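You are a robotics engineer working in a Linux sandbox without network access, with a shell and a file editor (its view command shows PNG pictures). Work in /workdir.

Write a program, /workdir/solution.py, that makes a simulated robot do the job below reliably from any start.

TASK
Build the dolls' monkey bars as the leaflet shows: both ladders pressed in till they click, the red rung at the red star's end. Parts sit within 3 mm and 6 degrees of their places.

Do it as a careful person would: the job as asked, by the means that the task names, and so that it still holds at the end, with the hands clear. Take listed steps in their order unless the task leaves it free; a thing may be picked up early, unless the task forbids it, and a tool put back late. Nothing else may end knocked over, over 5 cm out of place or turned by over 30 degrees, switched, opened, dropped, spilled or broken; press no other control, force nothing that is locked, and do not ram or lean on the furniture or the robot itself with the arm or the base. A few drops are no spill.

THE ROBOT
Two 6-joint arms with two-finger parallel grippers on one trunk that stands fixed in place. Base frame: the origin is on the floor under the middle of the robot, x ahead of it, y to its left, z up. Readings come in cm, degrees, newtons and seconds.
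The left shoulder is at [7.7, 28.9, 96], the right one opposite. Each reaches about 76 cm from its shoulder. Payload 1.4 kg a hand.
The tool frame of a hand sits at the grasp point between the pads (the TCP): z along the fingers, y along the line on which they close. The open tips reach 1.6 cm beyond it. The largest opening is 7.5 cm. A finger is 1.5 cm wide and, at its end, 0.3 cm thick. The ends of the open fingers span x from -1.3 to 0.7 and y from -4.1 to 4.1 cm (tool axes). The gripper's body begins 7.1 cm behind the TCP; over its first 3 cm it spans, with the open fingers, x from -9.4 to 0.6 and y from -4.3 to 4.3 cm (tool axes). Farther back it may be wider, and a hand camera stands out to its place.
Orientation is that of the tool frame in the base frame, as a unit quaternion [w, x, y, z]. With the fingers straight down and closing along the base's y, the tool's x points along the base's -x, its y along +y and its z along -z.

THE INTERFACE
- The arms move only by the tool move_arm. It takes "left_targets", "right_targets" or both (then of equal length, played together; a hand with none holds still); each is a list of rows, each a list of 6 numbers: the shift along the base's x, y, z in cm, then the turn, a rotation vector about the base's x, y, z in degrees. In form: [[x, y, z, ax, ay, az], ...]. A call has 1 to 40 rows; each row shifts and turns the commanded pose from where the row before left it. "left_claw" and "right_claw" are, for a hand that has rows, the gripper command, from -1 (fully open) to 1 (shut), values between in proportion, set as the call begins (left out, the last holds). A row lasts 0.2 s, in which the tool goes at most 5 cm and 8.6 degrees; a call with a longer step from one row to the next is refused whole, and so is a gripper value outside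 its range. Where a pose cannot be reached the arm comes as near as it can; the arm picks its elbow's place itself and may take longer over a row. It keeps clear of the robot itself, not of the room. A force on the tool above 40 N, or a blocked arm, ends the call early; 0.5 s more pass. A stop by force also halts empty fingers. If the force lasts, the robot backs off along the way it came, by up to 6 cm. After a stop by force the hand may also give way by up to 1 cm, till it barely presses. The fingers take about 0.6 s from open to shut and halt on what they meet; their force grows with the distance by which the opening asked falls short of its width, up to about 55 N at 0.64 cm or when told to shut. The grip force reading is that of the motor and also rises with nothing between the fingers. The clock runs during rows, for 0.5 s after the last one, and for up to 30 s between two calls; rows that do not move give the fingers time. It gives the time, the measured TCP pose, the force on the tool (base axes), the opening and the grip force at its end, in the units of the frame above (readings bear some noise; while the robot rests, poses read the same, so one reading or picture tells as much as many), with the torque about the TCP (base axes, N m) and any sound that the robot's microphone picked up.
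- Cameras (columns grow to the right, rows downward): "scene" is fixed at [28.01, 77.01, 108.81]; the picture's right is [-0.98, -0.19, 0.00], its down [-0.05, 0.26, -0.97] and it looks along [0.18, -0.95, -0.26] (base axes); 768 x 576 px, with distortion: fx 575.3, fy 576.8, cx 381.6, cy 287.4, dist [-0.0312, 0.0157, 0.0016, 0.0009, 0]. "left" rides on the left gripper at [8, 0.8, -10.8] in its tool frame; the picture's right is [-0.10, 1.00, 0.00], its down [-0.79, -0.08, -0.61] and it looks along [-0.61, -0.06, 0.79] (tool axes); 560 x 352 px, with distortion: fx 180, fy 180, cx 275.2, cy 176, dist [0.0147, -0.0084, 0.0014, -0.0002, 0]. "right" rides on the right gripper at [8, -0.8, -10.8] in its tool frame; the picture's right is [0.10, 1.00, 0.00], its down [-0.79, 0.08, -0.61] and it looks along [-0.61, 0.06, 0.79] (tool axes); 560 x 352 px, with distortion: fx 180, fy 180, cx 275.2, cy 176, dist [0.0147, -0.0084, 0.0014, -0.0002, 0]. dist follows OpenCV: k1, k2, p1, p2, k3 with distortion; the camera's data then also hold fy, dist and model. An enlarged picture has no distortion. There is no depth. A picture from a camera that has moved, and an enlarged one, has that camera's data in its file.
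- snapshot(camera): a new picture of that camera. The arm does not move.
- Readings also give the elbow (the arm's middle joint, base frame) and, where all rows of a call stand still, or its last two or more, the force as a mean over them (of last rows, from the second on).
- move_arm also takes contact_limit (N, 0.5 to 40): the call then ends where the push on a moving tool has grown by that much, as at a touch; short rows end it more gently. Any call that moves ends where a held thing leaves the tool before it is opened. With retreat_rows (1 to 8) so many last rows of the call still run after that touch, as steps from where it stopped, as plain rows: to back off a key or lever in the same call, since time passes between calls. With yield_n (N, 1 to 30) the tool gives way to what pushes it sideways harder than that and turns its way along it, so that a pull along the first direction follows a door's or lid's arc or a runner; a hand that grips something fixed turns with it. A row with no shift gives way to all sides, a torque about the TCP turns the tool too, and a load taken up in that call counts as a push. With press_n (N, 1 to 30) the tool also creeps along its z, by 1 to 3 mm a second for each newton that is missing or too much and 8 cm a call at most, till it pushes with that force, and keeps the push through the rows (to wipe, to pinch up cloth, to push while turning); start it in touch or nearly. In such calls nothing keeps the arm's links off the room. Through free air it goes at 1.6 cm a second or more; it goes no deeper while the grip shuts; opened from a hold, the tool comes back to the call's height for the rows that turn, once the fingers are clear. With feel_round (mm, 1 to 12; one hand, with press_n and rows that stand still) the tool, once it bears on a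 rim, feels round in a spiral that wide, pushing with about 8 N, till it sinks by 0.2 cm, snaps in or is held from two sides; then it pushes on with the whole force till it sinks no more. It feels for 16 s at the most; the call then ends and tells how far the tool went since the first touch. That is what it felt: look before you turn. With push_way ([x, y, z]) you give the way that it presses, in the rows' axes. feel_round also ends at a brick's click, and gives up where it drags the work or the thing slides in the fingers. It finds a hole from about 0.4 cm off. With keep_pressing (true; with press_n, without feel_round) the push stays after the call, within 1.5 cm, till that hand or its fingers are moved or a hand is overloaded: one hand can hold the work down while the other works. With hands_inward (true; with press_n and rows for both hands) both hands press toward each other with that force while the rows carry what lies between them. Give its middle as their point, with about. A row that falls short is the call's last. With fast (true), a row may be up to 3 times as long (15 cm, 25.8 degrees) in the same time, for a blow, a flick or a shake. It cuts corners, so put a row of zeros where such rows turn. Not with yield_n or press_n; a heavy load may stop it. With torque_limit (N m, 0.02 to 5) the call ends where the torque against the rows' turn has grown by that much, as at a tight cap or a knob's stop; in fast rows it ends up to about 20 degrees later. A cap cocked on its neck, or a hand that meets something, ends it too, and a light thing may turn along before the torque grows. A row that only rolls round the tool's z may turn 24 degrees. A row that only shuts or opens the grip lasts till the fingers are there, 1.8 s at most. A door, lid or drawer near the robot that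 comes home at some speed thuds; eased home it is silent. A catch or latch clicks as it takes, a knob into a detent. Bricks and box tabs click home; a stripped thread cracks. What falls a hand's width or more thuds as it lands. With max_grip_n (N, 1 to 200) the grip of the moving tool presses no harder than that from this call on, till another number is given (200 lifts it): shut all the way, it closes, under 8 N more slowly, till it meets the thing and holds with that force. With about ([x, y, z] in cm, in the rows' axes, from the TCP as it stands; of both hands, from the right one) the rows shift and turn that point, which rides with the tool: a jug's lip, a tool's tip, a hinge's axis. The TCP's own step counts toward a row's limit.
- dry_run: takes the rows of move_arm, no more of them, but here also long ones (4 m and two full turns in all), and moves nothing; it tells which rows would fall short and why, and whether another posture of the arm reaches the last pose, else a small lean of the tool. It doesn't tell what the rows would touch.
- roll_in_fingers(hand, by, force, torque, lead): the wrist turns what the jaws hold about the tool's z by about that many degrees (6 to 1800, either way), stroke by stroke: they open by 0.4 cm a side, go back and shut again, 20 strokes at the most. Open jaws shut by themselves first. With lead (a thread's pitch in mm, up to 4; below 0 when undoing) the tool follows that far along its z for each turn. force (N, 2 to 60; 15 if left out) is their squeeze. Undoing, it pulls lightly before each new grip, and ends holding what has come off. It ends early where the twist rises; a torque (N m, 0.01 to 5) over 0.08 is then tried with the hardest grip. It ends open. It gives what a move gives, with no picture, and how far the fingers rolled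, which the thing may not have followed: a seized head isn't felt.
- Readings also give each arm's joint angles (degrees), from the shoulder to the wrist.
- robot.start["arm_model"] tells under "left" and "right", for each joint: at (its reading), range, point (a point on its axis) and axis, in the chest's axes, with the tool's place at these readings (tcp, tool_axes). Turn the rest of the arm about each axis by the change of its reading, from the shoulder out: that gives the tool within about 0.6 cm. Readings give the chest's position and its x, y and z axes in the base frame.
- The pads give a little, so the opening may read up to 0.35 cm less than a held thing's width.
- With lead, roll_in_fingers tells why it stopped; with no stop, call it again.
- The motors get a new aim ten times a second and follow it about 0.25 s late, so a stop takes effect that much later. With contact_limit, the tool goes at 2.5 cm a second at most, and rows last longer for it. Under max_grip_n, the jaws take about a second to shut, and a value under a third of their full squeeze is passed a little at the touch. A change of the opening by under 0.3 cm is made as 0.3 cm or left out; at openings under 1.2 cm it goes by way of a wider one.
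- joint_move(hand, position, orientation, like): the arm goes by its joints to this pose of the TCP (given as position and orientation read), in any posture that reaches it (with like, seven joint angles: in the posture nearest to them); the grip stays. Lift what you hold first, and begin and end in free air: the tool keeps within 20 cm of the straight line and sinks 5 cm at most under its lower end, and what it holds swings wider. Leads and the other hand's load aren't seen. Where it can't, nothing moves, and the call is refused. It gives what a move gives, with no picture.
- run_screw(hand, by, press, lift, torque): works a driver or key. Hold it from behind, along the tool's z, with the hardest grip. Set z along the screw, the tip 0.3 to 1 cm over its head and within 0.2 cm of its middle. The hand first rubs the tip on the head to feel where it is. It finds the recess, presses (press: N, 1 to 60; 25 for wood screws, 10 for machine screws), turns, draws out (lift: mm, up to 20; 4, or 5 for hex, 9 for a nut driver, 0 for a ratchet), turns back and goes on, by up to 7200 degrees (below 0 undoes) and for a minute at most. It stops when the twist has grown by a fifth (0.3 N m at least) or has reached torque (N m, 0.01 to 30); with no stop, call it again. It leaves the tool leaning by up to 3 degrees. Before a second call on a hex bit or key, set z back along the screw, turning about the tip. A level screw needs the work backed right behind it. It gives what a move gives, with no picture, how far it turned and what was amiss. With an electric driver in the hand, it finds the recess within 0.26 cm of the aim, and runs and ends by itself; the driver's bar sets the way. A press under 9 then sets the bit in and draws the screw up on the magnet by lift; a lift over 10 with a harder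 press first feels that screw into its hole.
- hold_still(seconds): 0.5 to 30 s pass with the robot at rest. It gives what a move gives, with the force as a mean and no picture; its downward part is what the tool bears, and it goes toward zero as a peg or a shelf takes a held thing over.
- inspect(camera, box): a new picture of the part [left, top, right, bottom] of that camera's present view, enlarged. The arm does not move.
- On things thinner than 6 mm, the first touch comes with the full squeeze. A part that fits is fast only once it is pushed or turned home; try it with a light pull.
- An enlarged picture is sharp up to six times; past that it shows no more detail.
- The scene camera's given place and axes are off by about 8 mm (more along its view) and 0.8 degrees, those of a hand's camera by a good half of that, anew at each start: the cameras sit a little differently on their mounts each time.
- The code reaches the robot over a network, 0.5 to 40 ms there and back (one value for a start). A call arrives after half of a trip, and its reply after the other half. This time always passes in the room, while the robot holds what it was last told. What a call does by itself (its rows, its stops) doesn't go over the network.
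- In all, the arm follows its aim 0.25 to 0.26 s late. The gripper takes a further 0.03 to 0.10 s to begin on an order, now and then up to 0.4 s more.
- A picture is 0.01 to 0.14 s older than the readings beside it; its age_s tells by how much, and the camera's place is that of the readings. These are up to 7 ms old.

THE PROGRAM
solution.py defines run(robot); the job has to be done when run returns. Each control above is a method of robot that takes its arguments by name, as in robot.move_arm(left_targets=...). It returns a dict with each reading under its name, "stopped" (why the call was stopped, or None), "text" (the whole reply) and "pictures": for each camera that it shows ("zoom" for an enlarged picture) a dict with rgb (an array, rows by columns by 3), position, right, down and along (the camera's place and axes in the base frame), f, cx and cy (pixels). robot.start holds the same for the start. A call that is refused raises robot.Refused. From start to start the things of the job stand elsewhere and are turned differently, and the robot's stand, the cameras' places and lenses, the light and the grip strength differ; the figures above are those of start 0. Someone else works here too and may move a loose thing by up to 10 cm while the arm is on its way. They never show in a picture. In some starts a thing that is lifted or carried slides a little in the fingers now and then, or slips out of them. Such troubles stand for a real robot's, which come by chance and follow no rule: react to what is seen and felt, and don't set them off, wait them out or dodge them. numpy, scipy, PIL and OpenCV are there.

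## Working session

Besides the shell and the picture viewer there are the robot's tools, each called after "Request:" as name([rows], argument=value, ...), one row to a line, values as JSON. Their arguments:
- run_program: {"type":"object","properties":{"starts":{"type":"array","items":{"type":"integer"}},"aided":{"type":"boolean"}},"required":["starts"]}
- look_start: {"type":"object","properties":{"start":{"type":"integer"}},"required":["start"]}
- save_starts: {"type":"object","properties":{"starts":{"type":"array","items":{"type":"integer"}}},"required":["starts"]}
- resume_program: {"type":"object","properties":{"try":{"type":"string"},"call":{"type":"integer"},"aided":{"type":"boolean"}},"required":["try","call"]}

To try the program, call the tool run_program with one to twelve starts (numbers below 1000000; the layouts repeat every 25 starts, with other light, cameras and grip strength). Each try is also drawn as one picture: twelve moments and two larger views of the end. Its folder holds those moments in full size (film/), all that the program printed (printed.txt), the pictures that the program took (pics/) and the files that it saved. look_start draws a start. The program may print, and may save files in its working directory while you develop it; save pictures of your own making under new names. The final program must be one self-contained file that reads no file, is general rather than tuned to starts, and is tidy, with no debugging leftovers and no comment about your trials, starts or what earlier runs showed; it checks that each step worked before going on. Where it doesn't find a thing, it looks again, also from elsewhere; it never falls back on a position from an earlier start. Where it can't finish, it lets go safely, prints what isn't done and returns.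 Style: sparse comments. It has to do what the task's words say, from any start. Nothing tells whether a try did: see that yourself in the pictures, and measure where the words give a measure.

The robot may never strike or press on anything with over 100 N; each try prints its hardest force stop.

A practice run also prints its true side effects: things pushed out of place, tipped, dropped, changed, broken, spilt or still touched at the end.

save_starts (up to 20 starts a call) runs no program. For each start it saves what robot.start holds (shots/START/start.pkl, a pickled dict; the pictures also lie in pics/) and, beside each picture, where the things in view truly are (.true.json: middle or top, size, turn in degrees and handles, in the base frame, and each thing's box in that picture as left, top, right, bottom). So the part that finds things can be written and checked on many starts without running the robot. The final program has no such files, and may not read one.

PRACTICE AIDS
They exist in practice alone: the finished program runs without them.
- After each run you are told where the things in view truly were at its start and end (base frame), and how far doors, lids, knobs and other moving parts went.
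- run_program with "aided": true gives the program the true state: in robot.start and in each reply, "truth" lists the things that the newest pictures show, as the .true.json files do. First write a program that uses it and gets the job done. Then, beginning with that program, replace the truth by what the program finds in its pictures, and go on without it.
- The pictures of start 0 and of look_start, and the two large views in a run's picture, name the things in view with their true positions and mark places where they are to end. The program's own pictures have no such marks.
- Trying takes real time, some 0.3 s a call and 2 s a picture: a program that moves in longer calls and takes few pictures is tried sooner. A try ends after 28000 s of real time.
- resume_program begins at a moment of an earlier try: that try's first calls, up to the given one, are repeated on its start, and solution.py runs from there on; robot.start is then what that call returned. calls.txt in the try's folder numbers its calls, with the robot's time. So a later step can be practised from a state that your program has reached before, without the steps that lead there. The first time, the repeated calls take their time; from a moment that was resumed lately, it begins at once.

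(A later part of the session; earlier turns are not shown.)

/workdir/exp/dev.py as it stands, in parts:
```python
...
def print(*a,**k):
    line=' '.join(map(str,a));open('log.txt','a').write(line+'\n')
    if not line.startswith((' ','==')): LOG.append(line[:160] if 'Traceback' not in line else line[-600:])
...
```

View /workdir/v/stop106.png

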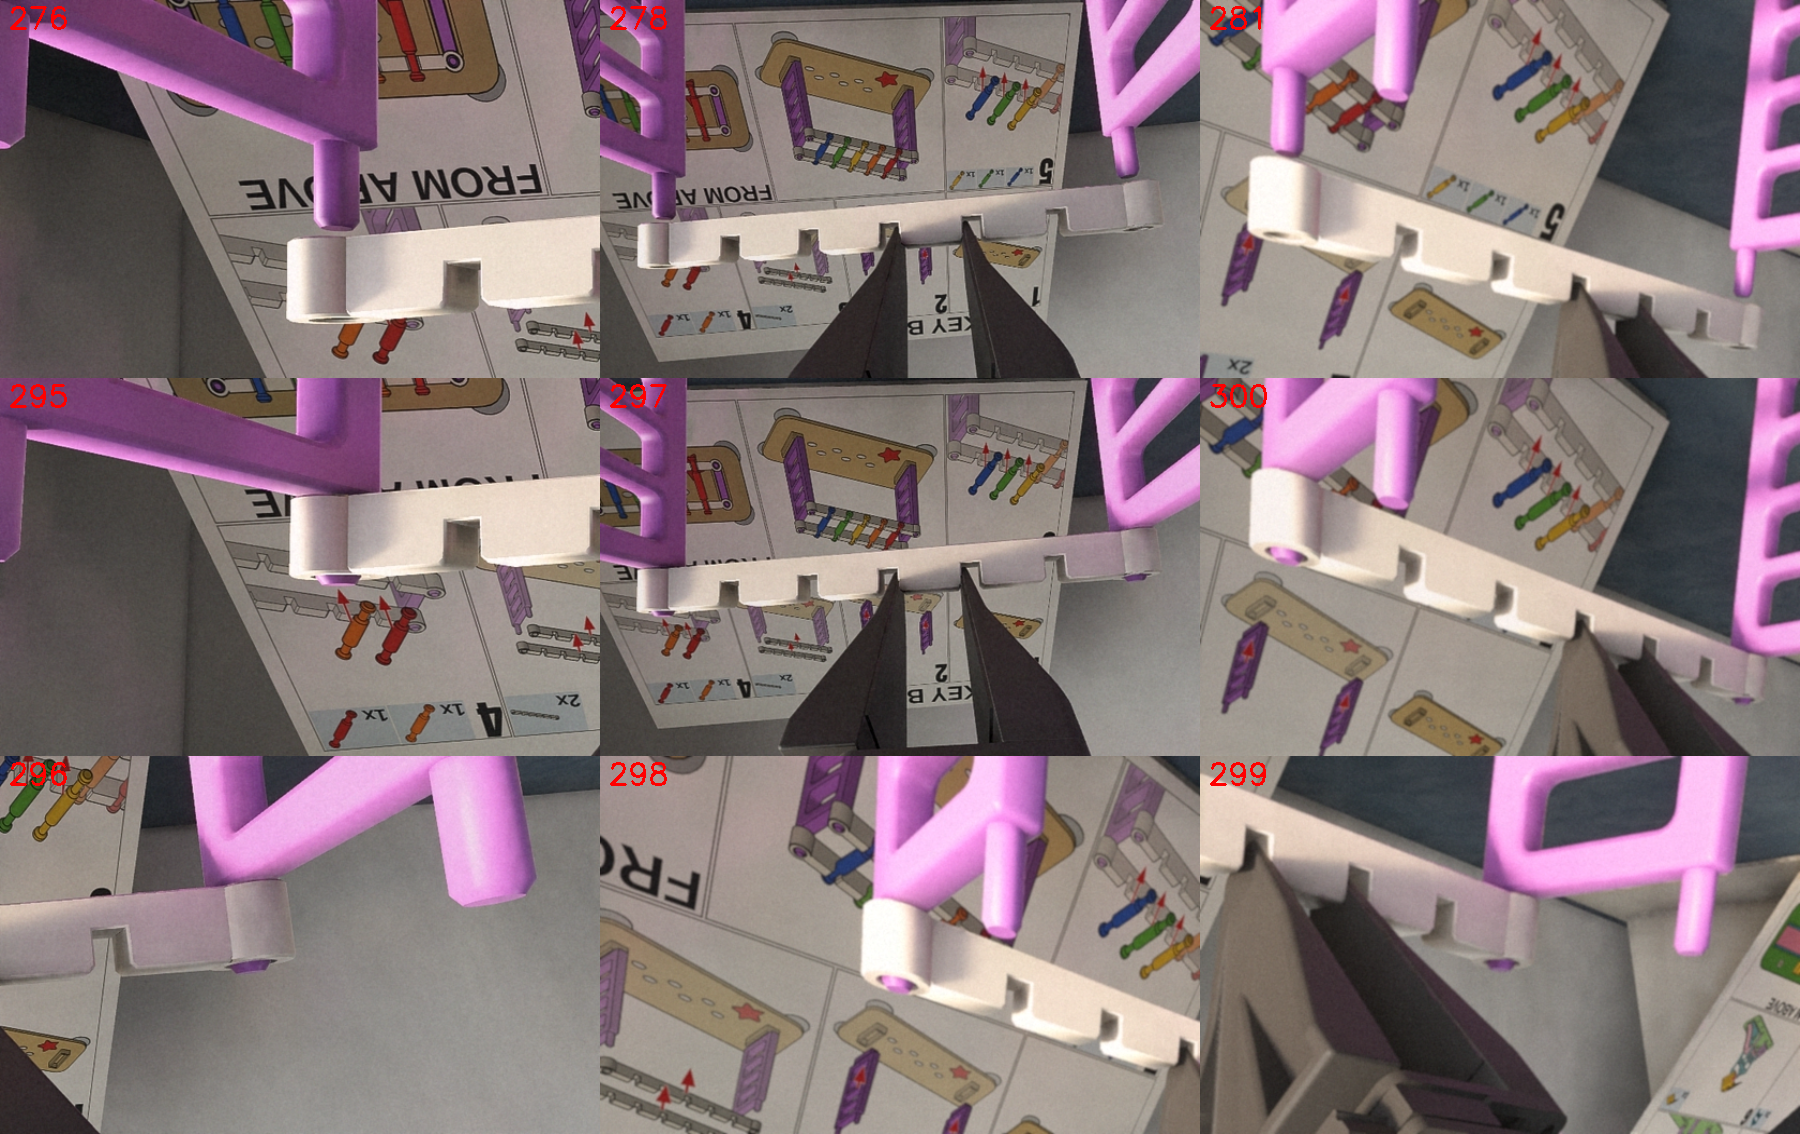

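Request:
run_program(starts=[113,114,115,116,117,118,119,120,121,122,123,124])

```text
start 113: the program ran to its end; ended at 529 s after 514 calls; force stops 0; side effects: none; picture: runs/041_start113/film.png
truly, at the start (base frame, cm): notched rail middle [44.6, 14.2, 74.9], turned 111.0 degrees; notched rail middle [33.6, -8.1, 74.9], turned -4.0 degrees; red rung middle [45.6, -31.4, 75.6], turned -112.0 degrees; orange rung middle [50.6, -19.3, 75.6], turned -112.0 degrees; yellow rung middle [43.9, -35.6, 75.6], turned -112.0 degrees; green rung middle [48.9, -23.4, 75.6], turned -112.0 degrees; blue rung middle [47.2, -27.5, 75.6], turned -112.0 degrees; end ladder middle [55.4, 30.5, 82.6], turned -80.0 degrees; end ladder middle [56.6, 23.8, 82.6], turned -80.0 degrees; ladder holder middle [56.0, 27.1, 74.9], turned -80.0 degrees; rung holder middle [47.3, -27.4, 75.0], turned -112.0 degrees
truly, at the end (base frame, cm): notched rail middle [59.9, 0.1, 90.1], turned 90.0 degrees; notched rail middle [53.8, 0.1, 90.1], turned -90.0 degrees; red rung middle [56.9, 6.9, 90.4], turned -90.0 degrees; orange rung middle [56.8, 3.5, 90.4], turned -90.0 degrees; yellow rung middle [56.8, 0.1, 90.4], turned -90.0 degrees; green rung middle [56.9, -3.3, 90.4], turned -90.0 degrees; blue rung middle [56.8, -6.7, 90.4], turned -90.0 degrees; end ladder middle [56.8, 10.2, 83.2], turned -90.0 degrees; end ladder middle [56.8, -10.2, 83.2], turned -90.0 degrees; rung holder middle [47.2, -27.6, 75.0], turned -112.0 degrees; tower roof middle [50.3, 53.5, 76.9], turned -93.0 degrees; ladder holder middle [55.7, 27.2, 74.9], turned -80.0 degrees; tower post middle [62.0, 50.0, 79.2], turned -90.0 degrees
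Done.

start 114: the program ran to its end; ended at 535 s after 523 calls; force stops 0; side effects: none; picture: runs/041_start114/film.png
truly, at the start (base frame, cm): notched rail middle [31.4, 3.5, 74.9], turned -9.0 degrees; notched rail middle [40.3, -11.8, 74.9], turned 97.0 degrees; red rung middle [57.2, -31.5, 75.6], turned -91.0 degrees; orange rung middle [57.5, -18.4, 75.6], turned -91.0 degrees; yellow rung middle [57.1, -36.0, 75.6], turned -91.0 degrees; green rung middle [57.4, -22.8, 75.6], turned -91.0 degrees; blue rung middle [57.3, -27.2, 75.6], turned -91.0 degrees; end ladder middle [51.1, 29.8, 82.6], turned -84.0 degrees; end ladder middle [51.8, 23.0, 82.6], turned -84.0 degrees; ladder holder middle [51.4, 26.4, 74.9], turned -84.0 degrees
truly, at the end (base frame, cm): notched rail middle [59.8, 0.0, 90.1], turned -90.0 degrees; notched rail middle [53.9, 0.0, 90.1], turned 90.0 degrees; red rung middle [56.9, 6.8, 90.4], turned -90.0 degrees; orange rung middle [56.7, 3.4, 90.4], turned -90.0 degrees; yellow rung middle [57.0, 0.0, 90.4], turned -90.0 degrees; green rung middle [56.9, -3.4, 90.4], turned -90.0 degrees; blue rung middle [56.9, -6.8, 90.4], turned -90.0 degrees; end ladder middle [56.8, 10.2, 83.2], turned -90.0 degrees; end ladder middle [56.8, -10.2, 83.2], turned -90.0 degrees; ladder holder middle [51.3, 26.4, 74.9], turned -84.0 degrees; tower roof middle [50.3, 53.5, 76.9], turned -93.0 degrees; rung holder middle [57.3, -27.2, 75.0], turned -91.0 degrees; tower post middle [62.0, 50.0, 79.2], turned -90.0 degrees
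Done.

start 115: the program ran to its end; ended at 520 s after 521 calls; force stops 0; side effects: none; picture: runs/041_start115/film.png
truly, at the start (base frame, cm): notched rail middle [38.1, 17.0, 74.9], turned -131.0 degrees; notched rail middle [37.8, -5.0, 74.9], turned -75.0 degrees; red rung middle [51.5, -34.9, 75.6], turned -109.0 degrees; orange rung middle [55.7, -22.5, 75.6], turned -109.0 degrees; yellow rung middle [50.0, -39.2, 75.6], turned -109.0 degrees; green rung middle [54.3, -26.7, 75.6], turned -109.0 degrees; blue rung middle [52.8, -30.9, 75.6], turned -109.0 degrees; end ladder middle [60.3, 27.1, 82.6], turned -81.0 degrees; end ladder middle [61.3, 20.4, 82.6], turned -81.0 degrees; tower roof middle [50.3, 53.5, 76.9], turned -93.0 degrees; rung holder middle [52.9, -30.8, 75.0], turned -109.0 degrees; tower post middle [62.0, 50.0, 79.2], turned -90.0 degrees; tower post middle [62.0, 56.0, 79.2], turned -90.0 degrees; ladder holder middle [60.8, 23.7, 74.9], turned -81.0 degrees; tower post middle [67.6, 50.0, 79.2], turned -90.0 degrees; post holder middle [64.8, 53.0, 74.8], turned -90.0 degrees
truly, at the end (base frame, cm): notched rail middle [53.8, 0.0, 90.1], turned -90.0 degrees; notched rail middle [59.8, 0.0, 90.1], turned -90.0 degrees; red rung middle [56.7, 6.8, 90.4], turned -90.0 degrees; orange rung middle [56.8, 3.4, 90.4], turned -90.0 degrees; yellow rung middle [56.8, 0.0, 90.4], turned -90.0 degrees; green rung middle [56.8, -3.4, 90.4], turned -90.0 degrees; blue rung middle [56.7, -6.8, 90.4], turned -90.0 degrees; end ladder middle [56.8, 10.2, 83.2], turned -90.0 degrees; end ladder middle [56.8, -10.2, 83.2], turned -90.0 degrees; tower roof middle [50.3, 53.5, 76.9], turned -93.0 degrees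; rung holder middle [52.8, -30.9, 75.0], turned -109.0 degrees; tower post middle [62.0, 50.0, 79.2], turned -90.0 degrees; ladder holder middle [60.5, 23.8, 74.9], turned -81.0 degrees
Done.

start 116: the program ran to its end; ended at 664 s after 592 calls; force stops 0; side effects: none; picture: runs/041_start116/film.png
truly, at the start (base frame, cm): notched rail middle [44.8, 4.9, 74.9], turned -152.0 degrees; notched rail middle [68.8, -6.7, 74.9], turned -91.0 degrees; red rung middle [51.8, -23.2, 75.6], turned -85.0 degrees; orange rung middle [50.7, -10.2, 75.6], turned -85.0 degrees; yellow rung middle [52.2, -27.7, 75.6], turned -85.0 degrees; green rung middle [51.1, -14.6, 75.6], turned -85.0 degrees; blue rung middle [51.4, -19.0, 75.6], turned -85.0 degrees; end ladder middle [53.3, 25.4, 82.6], turned -118.0 degrees; end ladder middle [50.1, 19.4, 82.6], turned -118.0 degrees; rung holder middle [51.4, -18.9, 75.0], turned -85.0 degrees; tower roof middle [55.3, 53.5, 76.9], turned -93.0 degrees; ladder holder middle [51.7, 22.4, 74.9], turned -118.0 degrees; tower post middle [67.0, 50.0, 79.2], turned -90.0 degrees; tower post middle [67.0, 56.0, 79.2], turned -90.0 degrees
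truly, at the end (base frame, cm): notched rail middle [58.8, 0.0, 90.1], turned -90.0 degrees; notched rail middle [64.8, 0.0, 90.1], turned -90.0 degrees; red rung middle [61.9, 6.8, 90.4], turned -90.0 degrees; orange rung middle [61.9, 3.4, 90.4], turned -90.0 degrees; yellow rung middle [61.8, 0.0, 90.4], turned -90.0 degrees; green rung middle [61.8, -3.4, 90.4], turned -90.0 degrees; blue rung middle [61.9, -6.8, 90.4], turned -90.0 degrees; end ladder middle [61.8, -10.2, 83.2], turned -90.0 degrees; end ladder middle [61.8, 10.2, 83.2], turned -90.0 degrees; ladder holder middle [51.6, 22.4, 74.9], turned -118.0 degrees; rung holder middle [51.4, -18.9, 75.0], turned -85.0 degrees; tower roof middle [55.3, 53.5, 76.9], turned -93.0 degrees
Done.

start 117: the program ran to its end; ended at 552 s after 552 calls; force stops 0; side effects: none; picture: runs/041_start117/film.png
truly, at the start (base frame, cm): notched rail middle [30.3, 4.1, 74.9], turned -124.0 degrees; notched rail middle [63.9, -10.0, 74.9], turned -100.0 degrees; red rung middle [48.0, -35.9, 75.6], turned -102.0 degrees; orange rung middle [50.8, -23.1, 75.6], turned -102.0 degrees; yellow rung middle [47.0, -40.3, 75.6], turned -102.0 degrees; green rung middle [49.8, -27.4, 75.6], turned -102.0 degrees; blue rung middle [48.9, -31.7, 75.6], turned -102.0 degrees; end ladder middle [62.7, 31.1, 82.6], turned -76.0 degrees; end ladder middle [64.3, 24.5, 82.6], turned -76.0 degrees; rung holder middle [48.9, -31.6, 75.0], turned -102.0 degrees
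truly, at the end (base frame, cm): notched rail middle [53.8, -0.1, 90.1], turned -90.0 degrees; notched rail middle [59.8, -0.1, 90.1], turned 90.0 degrees; red rung middle [56.8, 6.7, 90.4], turned -90.0 degrees; orange rung middle [56.8, 3.3, 90.4], turned -90.0 degrees; yellow rung middle [56.8, 0.0, 90.4], turned -90.0 degrees; green rung middle [56.9, -3.5, 90.4], turned -90.0 degrees; blue rung middle [56.9, -6.9, 90.4], turned -90.0 degrees; end ladder middle [56.8, 10.2, 83.2], turned -90.0 degrees; end ladder middle [56.8, -10.2, 83.2], turned -90.0 degrees; rung holder middle [48.9, -31.6, 75.0], turned -102.0 degrees; tower roof middle [50.3, 53.5, 76.9], turned -93.0 degrees; tower post middle [62.0, 50.0, 79.2], turned -90.0 degrees
Done.

start 118: the program ran to its end; ended at 550 s after 546 calls; force stops 0; side effects: none; picture: runs/041_start118/film.png
truly, at the start (base frame, cm): notched rail middle [38.1, -3.1, 74.9], turned 46.0 degrees; notched rail middle [32.4, 16.8, 74.9], turned -53.0 degrees; red rung middle [42.8, -31.6, 75.6], turned -128.0 degrees; orange rung middle [50.9, -21.4, 75.6], turned -128.0 degrees; yellow rung middle [40.0, -35.2, 75.6], turned -128.0 degrees; green rung middle [48.2, -24.8, 75.6], turned -128.0 degrees; blue rung middle [45.4, -28.3, 75.6], turned -128.0 degrees; end ladder middle [57.5, 30.3, 82.6], turned -118.0 degrees; end ladder middle [54.3, 24.2, 82.6], turned -118.0 degrees; ladder holder middle [55.9, 27.2, 74.9], turned -118.0 degrees; rung holder middle [45.5, -28.2, 75.0], turned -128.0 degrees
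truly, at the end (base frame, cm): notched rail middle [59.8, -0.1, 90.1], turned 90.0 degrees; notched rail middle [53.9, 0.0, 90.1], turned -90.0 degrees; red rung middle [56.8, 6.8, 90.4], turned -91.0 degrees; orange rung middle [56.9, 3.3, 90.4], turned -91.0 degrees; yellow rung middle [56.9, -0.1, 90.4], turned -91.0 degrees; green rung middle [56.9, -3.5, 90.4], turned -91.0 degrees; blue rung middle [56.7, -6.9, 90.4], turned -91.0 degrees; end ladder middle [56.8, -10.2, 83.2], turned -90.0 degrees; end ladder middle [56.8, 10.2, 83.2], turned -90.0 degrees; rung holder middle [45.4, -28.3, 75.0], turned -128.0 degrees; tower roof middle [50.3, 53.5, 76.9], turned -93.0 degrees; ladder holder middle [55.8, 27.2, 74.9], turned -118.0 degrees; tower post middle [62.0, 50.0, 79.2], turned -90.0 degrees
Done.

start 119: the program ran to its end; ended at 530 s after 509 calls; force stops 0; side effects: none; picture: runs/041_start119/film.png
truly, at the start (base frame, cm): notched rail middle [37.3, 2.8, 74.9], turned -101.0 degrees; notched rail middle [39.5, -25.2, 74.9], turned -121.0 degrees; red rung middle [56.2, -41.5, 75.6], turned -86.0 degrees; orange rung middle [55.3, -28.4, 75.6], turned -86.0 degrees; yellow rung middle [56.5, -46.0, 75.6], turned -86.0 degrees; green rung middle [55.6, -32.8, 75.6], turned -86.0 degrees; blue rung middle [55.9, -37.2, 75.6], turned -86.0 degrees; end ladder middle [56.2, 13.5, 82.6], turned -88.0 degrees; end ladder middle [56.5, 6.7, 82.6], turned -88.0 degrees; tower roof middle [50.3, 43.5, 76.9], turned -93.0 degrees; tower post middle [62.0, 40.0, 79.2], turned -90.0 degrees; tower post middle [62.0, 46.0, 79.2], turned -90.0 degrees; rung holder middle [55.9, -37.1, 75.0], turned -86.0 degrees; post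 holder middle [64.8, 43.0, 74.8], turned -90.0 degrees; tower post middle [67.6, 40.0, 79.2], turned -90.0 degrees; tower deck middle [44.8, 70.0, 74.4], turned -88.0 degrees
truly, at the end (base frame, cm): notched rail middle [59.8, -10.0, 90.1], turned -90.0 degrees; notched rail middle [53.9, -10.0, 90.1], turned -90.0 degrees; red rung middle [56.9, -3.3, 90.4], turned -90.0 degrees; orange rung middle [56.8, -6.6, 90.4], turned -90.0 degrees; yellow rung middle [57.0, -10.1, 90.4], turned -90.0 degrees; green rung middle [56.9, -13.4, 90.4], turned -90.0 degrees; blue rung middle [56.9, -16.9, 90.4], turned -90.0 degrees; end ladder middle [56.8, 0.2, 83.2], turned -90.0 degrees; end ladder middle [56.8, -20.2, 83.2], turned -90.0 degrees; tower roof middle [50.3, 43.5, 76.9], turned -93.0 degrees; rung holder middle [55.9, -37.4, 75.0], turned -86.0 degrees; tower post middle [62.0, 40.0, 79.2], turned -90.0 degrees; tower post middle [62.0, 46.0, 79.2], turned -90.0 degrees
Done.

start 120: the program ran to its end; ended at 560 s after 568 calls; force stops 0; side effects: none; picture: runs/041_start120/film.png
truly, at the start (base frame, cm): notched rail middle [38.7, 16.4, 74.9], turned -52.0 degrees; notched rail middle [36.3, -9.6, 74.9], turned -29.0 degrees; red rung middle [52.9, -32.3, 75.6], turned -118.0 degrees; orange rung middle [59.0, -20.8, 75.6], turned -118.0 degrees; yellow rung middle [50.8, -36.3, 75.6], turned -118.0 degrees; green rung middle [56.9, -24.7, 75.6], turned -118.0 degrees; blue rung middle [54.9, -28.6, 75.6], turned -118.0 degrees; end ladder middle [55.7, 33.1, 82.6], turned -83.0 degrees; end ladder middle [56.4, 26.4, 82.6], turned -83.0 degrees; ladder holder middle [56.0, 29.7, 74.9], turned -83.0 degrees
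truly, at the end (base frame, cm): notched rail middle [59.9, 0.0, 90.1], turned -90.0 degrees; notched rail middle [53.9, 0.0, 90.1], turned 90.0 degrees; red rung middle [56.9, 6.8, 90.4], turned -90.0 degrees; orange rung middle [57.0, 3.4, 90.4], turned -90.0 degrees; yellow rung middle [57.0, 0.0, 90.4], turned -90.0 degrees; green rung middle [56.9, -3.4, 90.4], turned -90.0 degrees; blue rung middle [56.8, -6.8, 90.4], turned -90.0 degrees; end ladder middle [56.8, 10.2, 83.2], turned -90.0 degrees; end ladder middle [56.8, -10.2, 83.2], turned -90.0 degrees; tower roof middle [50.3, 53.5, 76.9], turned -93.0 degrees; ladder holder middle [56.0, 29.7, 74.9], turned -83.0 degrees; rung holder middle [54.8, -28.6, 75.0], turned -118.0 degrees; tower post middle [62.0, 50.0, 79.2], turned -90.0 degrees
Done.

start 121: the program ran to its end; ended at 578 s after 543 calls; force stops 0; side effects: none; picture: runs/041_start121/film.png
truly, at the start (base frame, cm): notched rail middle [39.1, -9.3, 74.9], turned 17.0 degrees; notched rail middle [37.5, -19.8, 74.9], turned 12.0 degrees; red rung middle [51.7, -42.3, 75.6], turned -94.0 degrees; orange rung middle [52.7, -29.3, 75.6], turned -94.0 degrees; yellow rung middle [51.4, -46.8, 75.6], turned -94.0 degrees; green rung middle [52.4, -33.6, 75.6], turned -94.0 degrees; blue rung middle [52.1, -38.0, 75.6], turned -94.0 degrees; end ladder middle [71.0, 18.7, 82.6], turned -86.0 degrees; end ladder middle [71.5, 12.0, 82.6], turned -86.0 degrees
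truly, at the end (base frame, cm): notched rail middle [59.8, -5.0, 90.1], turned -90.0 degrees; notched rail middle [53.8, -5.0, 90.1], turned -90.0 degrees; red rung middle [56.8, 1.8, 90.4], turned -90.0 degrees; orange rung middle [56.7, -1.7, 90.4], turned -90.0 degrees; yellow rung middle [56.8, -5.0, 90.4], turned -90.0 degrees; green rung middle [56.8, -8.4, 90.4], turned -90.0 degrees; blue rung middle [56.8, -11.8, 90.4], turned -90.0 degrees; end ladder middle [56.8, -15.2, 83.2], turned -90.0 degrees; end ladder middle [56.8, 5.2, 83.2], turned -90.0 degrees; tower roof middle [50.3, 48.5, 76.9], turned -93.0 degrees; rung holder middle [52.0, -38.0, 75.0], turned -94.0 degrees; tower post middle [62.0, 45.0, 79.2], turned -90.0 degrees; tower post middle [62.0, 51.0, 79.2], turned -90.0 degrees
rail: the rail is no longer where it was
Done.

start 122: the program ran to its end; ended at 590 s after 537 calls; force stops 0; side effects: none; picture: runs/041_start122/film.png
truly, at the start (base frame, cm): notched rail middle [63.4, 3.9, 74.9], turned -86.0 degrees; notched rail middle [41.1, 8.2, 74.9], turned -174.0 degrees; red rung middle [54.4, -38.3, 75.6], turned -73.0 degrees; orange rung middle [50.7, -25.8, 75.6], turned -73.0 degrees; yellow rung middle [55.7, -42.6, 75.6], turned -73.0 degrees; green rung middle [51.9, -30.0, 75.6], turned -73.0 degrees; blue rung middle [53.2, -34.2, 75.6], turned -73.0 degrees; end ladder middle [51.7, 22.7, 82.6], turned -105.0 degrees; end ladder middle [49.9, 16.1, 82.6], turned -105.0 degrees; tower roof middle [50.3, 48.5, 76.9], turned -93.0 degrees; ladder holder middle [50.8, 19.4, 74.9], turned -105.0 degrees; tower post middle [62.0, 45.0, 79.2], turned -90.0 degrees; rung holder middle [53.2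, -34.1, 75.0], turned -73.0 degrees; tower post middle [62.0, 51.0, 79.2], turned -90.0 degrees; tower post middle [67.6, 45.0, 79.2], turned -90.0 degrees; post holder middle [64.8, 48.0, 74.8], turned -90.0 degrees
truly, at the end (base frame, cm): notched rail middle [59.9, -4.9, 90.1], turned -90.0 degrees; notched rail middle [53.8, -5.0, 90.1], turned 90.0 degrees; red rung middle [56.8, 1.8, 90.4], turned -90.0 degrees; orange rung middle [57.0, -1.5, 90.4], turned -90.0 degrees; yellow rung middle [56.8, -5.0, 90.4], turned -90.0 degrees; green rung middle [56.8, -8.4, 90.4], turned -90.0 degrees; blue rung middle [56.8, -11.7, 90.4], turned -90.0 degrees; end ladder middle [56.8, -15.2, 83.2], turned -90.0 degrees; end ladder middle [56.8, 5.2, 83.2], turned -90.0 degrees; tower roof middle [50.3, 48.5, 76.9], turned -93.0 degrees; ladder holder middle [50.7, 19.5, 74.9], turned -106.0 degrees; rung holder middle [53.2, -34.2, 75.0], turned -73.0 degrees; tower post middle [62.0, 45.0, 79.2], turned -90.0 degrees; tower post middle [62.0, 51.0, 79.2], turned -90.0 degrees
Done.

start 123: the program ran to its end; ended at 526 s after 511 calls; force stops 0; side effects: none; picture: runs/041_start123/film.png
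truly, at the start (base frame, cm): notched rail middle [43.1, -1.8, 74.9], turned 60.0 degrees; notched rail middle [42.4, 21.2, 74.9], turned 174.0 degrees; red rung middle [44.7, -34.6, 75.6], turned -71.0 degrees; orange rung middle [40.3, -22.3, 75.6], turned -71.0 degrees; yellow rung middle [46.2, -38.9, 75.6], turned -71.0 degrees; green rung middle [41.8, -26.4, 75.6], turned -71.0 degrees; blue rung middle [43.3, -30.6, 75.6], turned -71.0 degrees; end ladder middle [67.7, 30.5, 82.6], turned -122.0 degrees; end ladder middle [64.2, 24.7, 82.6], turned -122.0 degrees; rung holder middle [43.2, -30.5, 75.0], turned -71.0 degrees
truly, at the end (base frame, cm): notched rail middle [59.8, 0.0, 90.1], turned 90.0 degrees; notched rail middle [53.8, 0.0, 90.1], turned 90.0 degrees; red rung middle [56.9, 6.8, 90.4], turned -89.0 degrees; orange rung middle [56.8, 3.4, 90.4], turned -89.0 degrees; yellow rung middle [56.8, 0.0, 90.4], turned -89.0 degrees; green rung middle [56.9, -3.4, 90.4], turned -89.0 degrees; blue rung middle [56.9, -6.8, 90.4], turned -89.0 degrees; end ladder middle [56.8, 10.2, 83.2], turned -90.0 degrees; end ladder middle [56.8, -10.2, 83.2], turned -90.0 degrees; rung holder middle [43.2, -30.5, 75.0], turned -71.0 degrees; tower roof middle [50.3, 53.5, 76.9], turned -93.0 degrees; tower post middle [62.0, 50.0, 79.2], turned -90.0 degrees; tower post middle [62.0, 56.0, 79.2], turned -90.0 degrees
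Done.

start 124: the program ran to its end; ended at 541 s after 519 calls; force stops 0; side effects: none; picture: runs/041_start124/film.png
truly, at the start (base frame, cm): notched rail middle [43.3, 15.3, 74.9], turned 99.0 degrees; notched rail middle [37.5, -12.4, 74.9], turned 106.0 degrees; red rung middle [51.0, -31.1, 75.6], turned -88.0 degrees; orange rung middle [50.5, -18.0, 75.6], turned -88.0 degrees; yellow rung middle [51.2, -35.6, 75.6], turned -88.0 degrees; green rung middle [50.7, -22.4, 75.6], turned -88.0 degrees; blue rung middle [50.8, -26.8, 75.6], turned -88.0 degrees; end ladder middle [73.1, 25.4, 82.6], turned -122.0 degrees; end ladder middle [69.5, 19.6, 82.6], turned -122.0 degrees; rung holder middle [50.8, -26.7, 75.0], turned -88.0 degrees
truly, at the end (base frame, cm): notched rail middle [53.8, 0.1, 90.1], turned 90.0 degrees; notched rail middle [59.8, -0.1, 90.1], turned 90.0 degrees; red rung middle [56.8, 6.8, 90.4], turned -91.0 degrees; orange rung middle [56.9, 3.4, 90.4], turned -91.0 degrees; yellow rung middle [56.8, 0.0, 90.4], turned -91.0 degrees; green rung middle [56.9, -3.4, 90.4], turned -91.0 degrees; blue rung middle [56.8, -6.8, 90.4], turned -91.0 degrees; end ladder middle [56.8, -10.2, 83.2], turned -90.0 degrees; end ladder middle [56.8, 10.2, 83.2], turned -90.0 degrees; rung holder middle [50.8, -26.9, 75.0], turned -87.0 degrees; tower roof middle [50.3, 53.5, 76.9], turned -93.0 degrees; tower post middle [62.0, 50.0, 79.2], turned -90.0 degrees
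Done.
```

```bash
cd /workdir && md5sum solution.py runs/041_start113/solution.py && ls runs/041_start113/film && python3 -c "
import cv2;print(cv2.imread('runs/041_start113/film.png').shape)"; cat chk.py | head -30
```

```text
09917088b1890c1ae0ede0db7093cc6e  solution.py
09917088b1890c1ae0ede0db7093cc6e  runs/041_start113/solution.py
00_0s.png
01_25s.png
02_50s.png
03_80s.png
04_107s.png
05_139s.png
06_172s.png
07_214s.png
08_268s.png
09_352s.png
10_437s.png
11_529s.png
(1000, 1280, 3)
import glob,re,sys
for run in sorted(glob.glob(f'runs/{sys.argv[1]}_start*')):
    low=[];n=0
    for l in open(run+'/log.txt'):
        m=re.match(r'\s+(\d+) (\w+) (.*?) s(\S+)/(\d+)',l)
        if m and float(m[4])<.75: low.append(f'{m[1]}:{m[2]}:{m[3].split()[0]}:{m[4]}')
    t=open(run+'/log.txt').read()
    print(run[5:],'None',t.count(' None'),'stop',t.count('stopover'),'aims',t.count(' aim '),' '.join(low[:12]))
```

View /workdir/runs/041_start116/film.png

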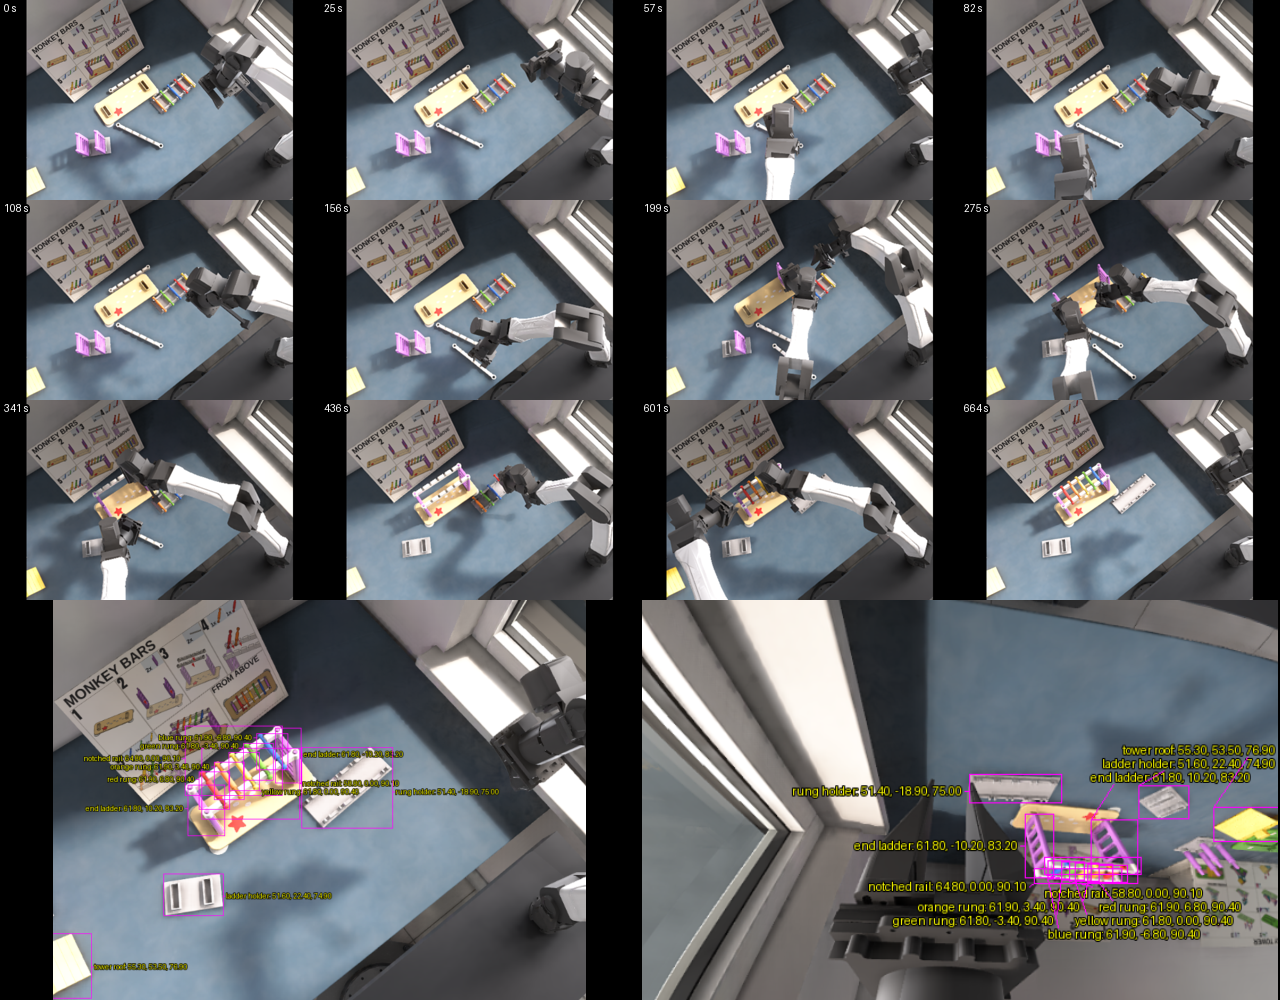

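```bash
cd /workdir && python3 - <<'E'
import cv2,numpy as np,glob
ims=[]
for s in range(113,125):
    im=cv2.imread(sorted(glob.glob(f'runs/041_start{s}/film/11_*'))[0]);h,w=im.shape[:2]
    im=cv2.resize(im[int(h*.1):int(h*.85),int(w*.05):int(w*.8)],(500,375),interpolation=cv2.INTER_CUBIC);cv2.putText(im,str(s),(8,28),0,1,(0,0,255),2);ims.append(im)
cv2.imwrite('v/end041.png',np.vstack([np.hstack(ims[i:i+4]) for i in (0,4,8)]))
E
```

```text
(no output)
```

View /workdir/v/end041.png

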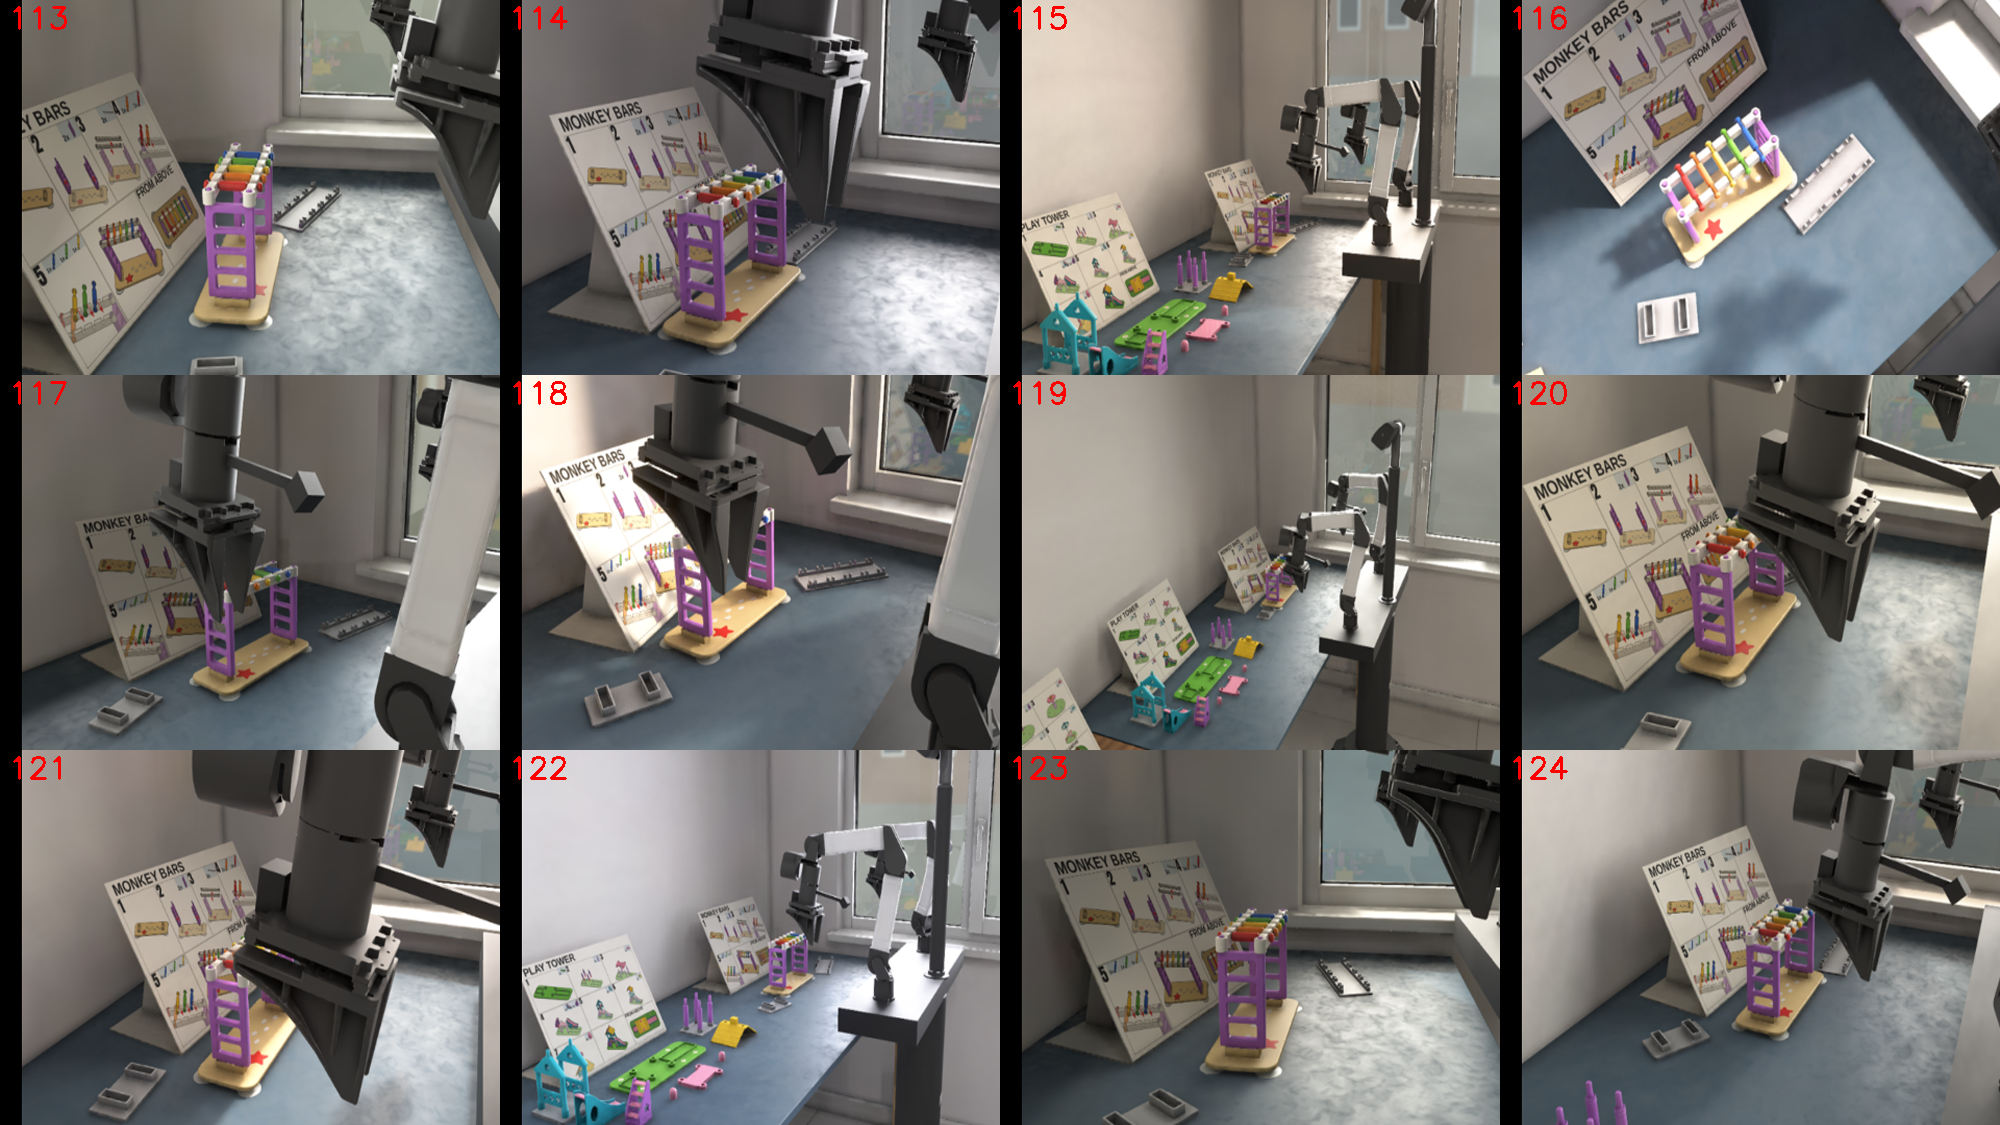

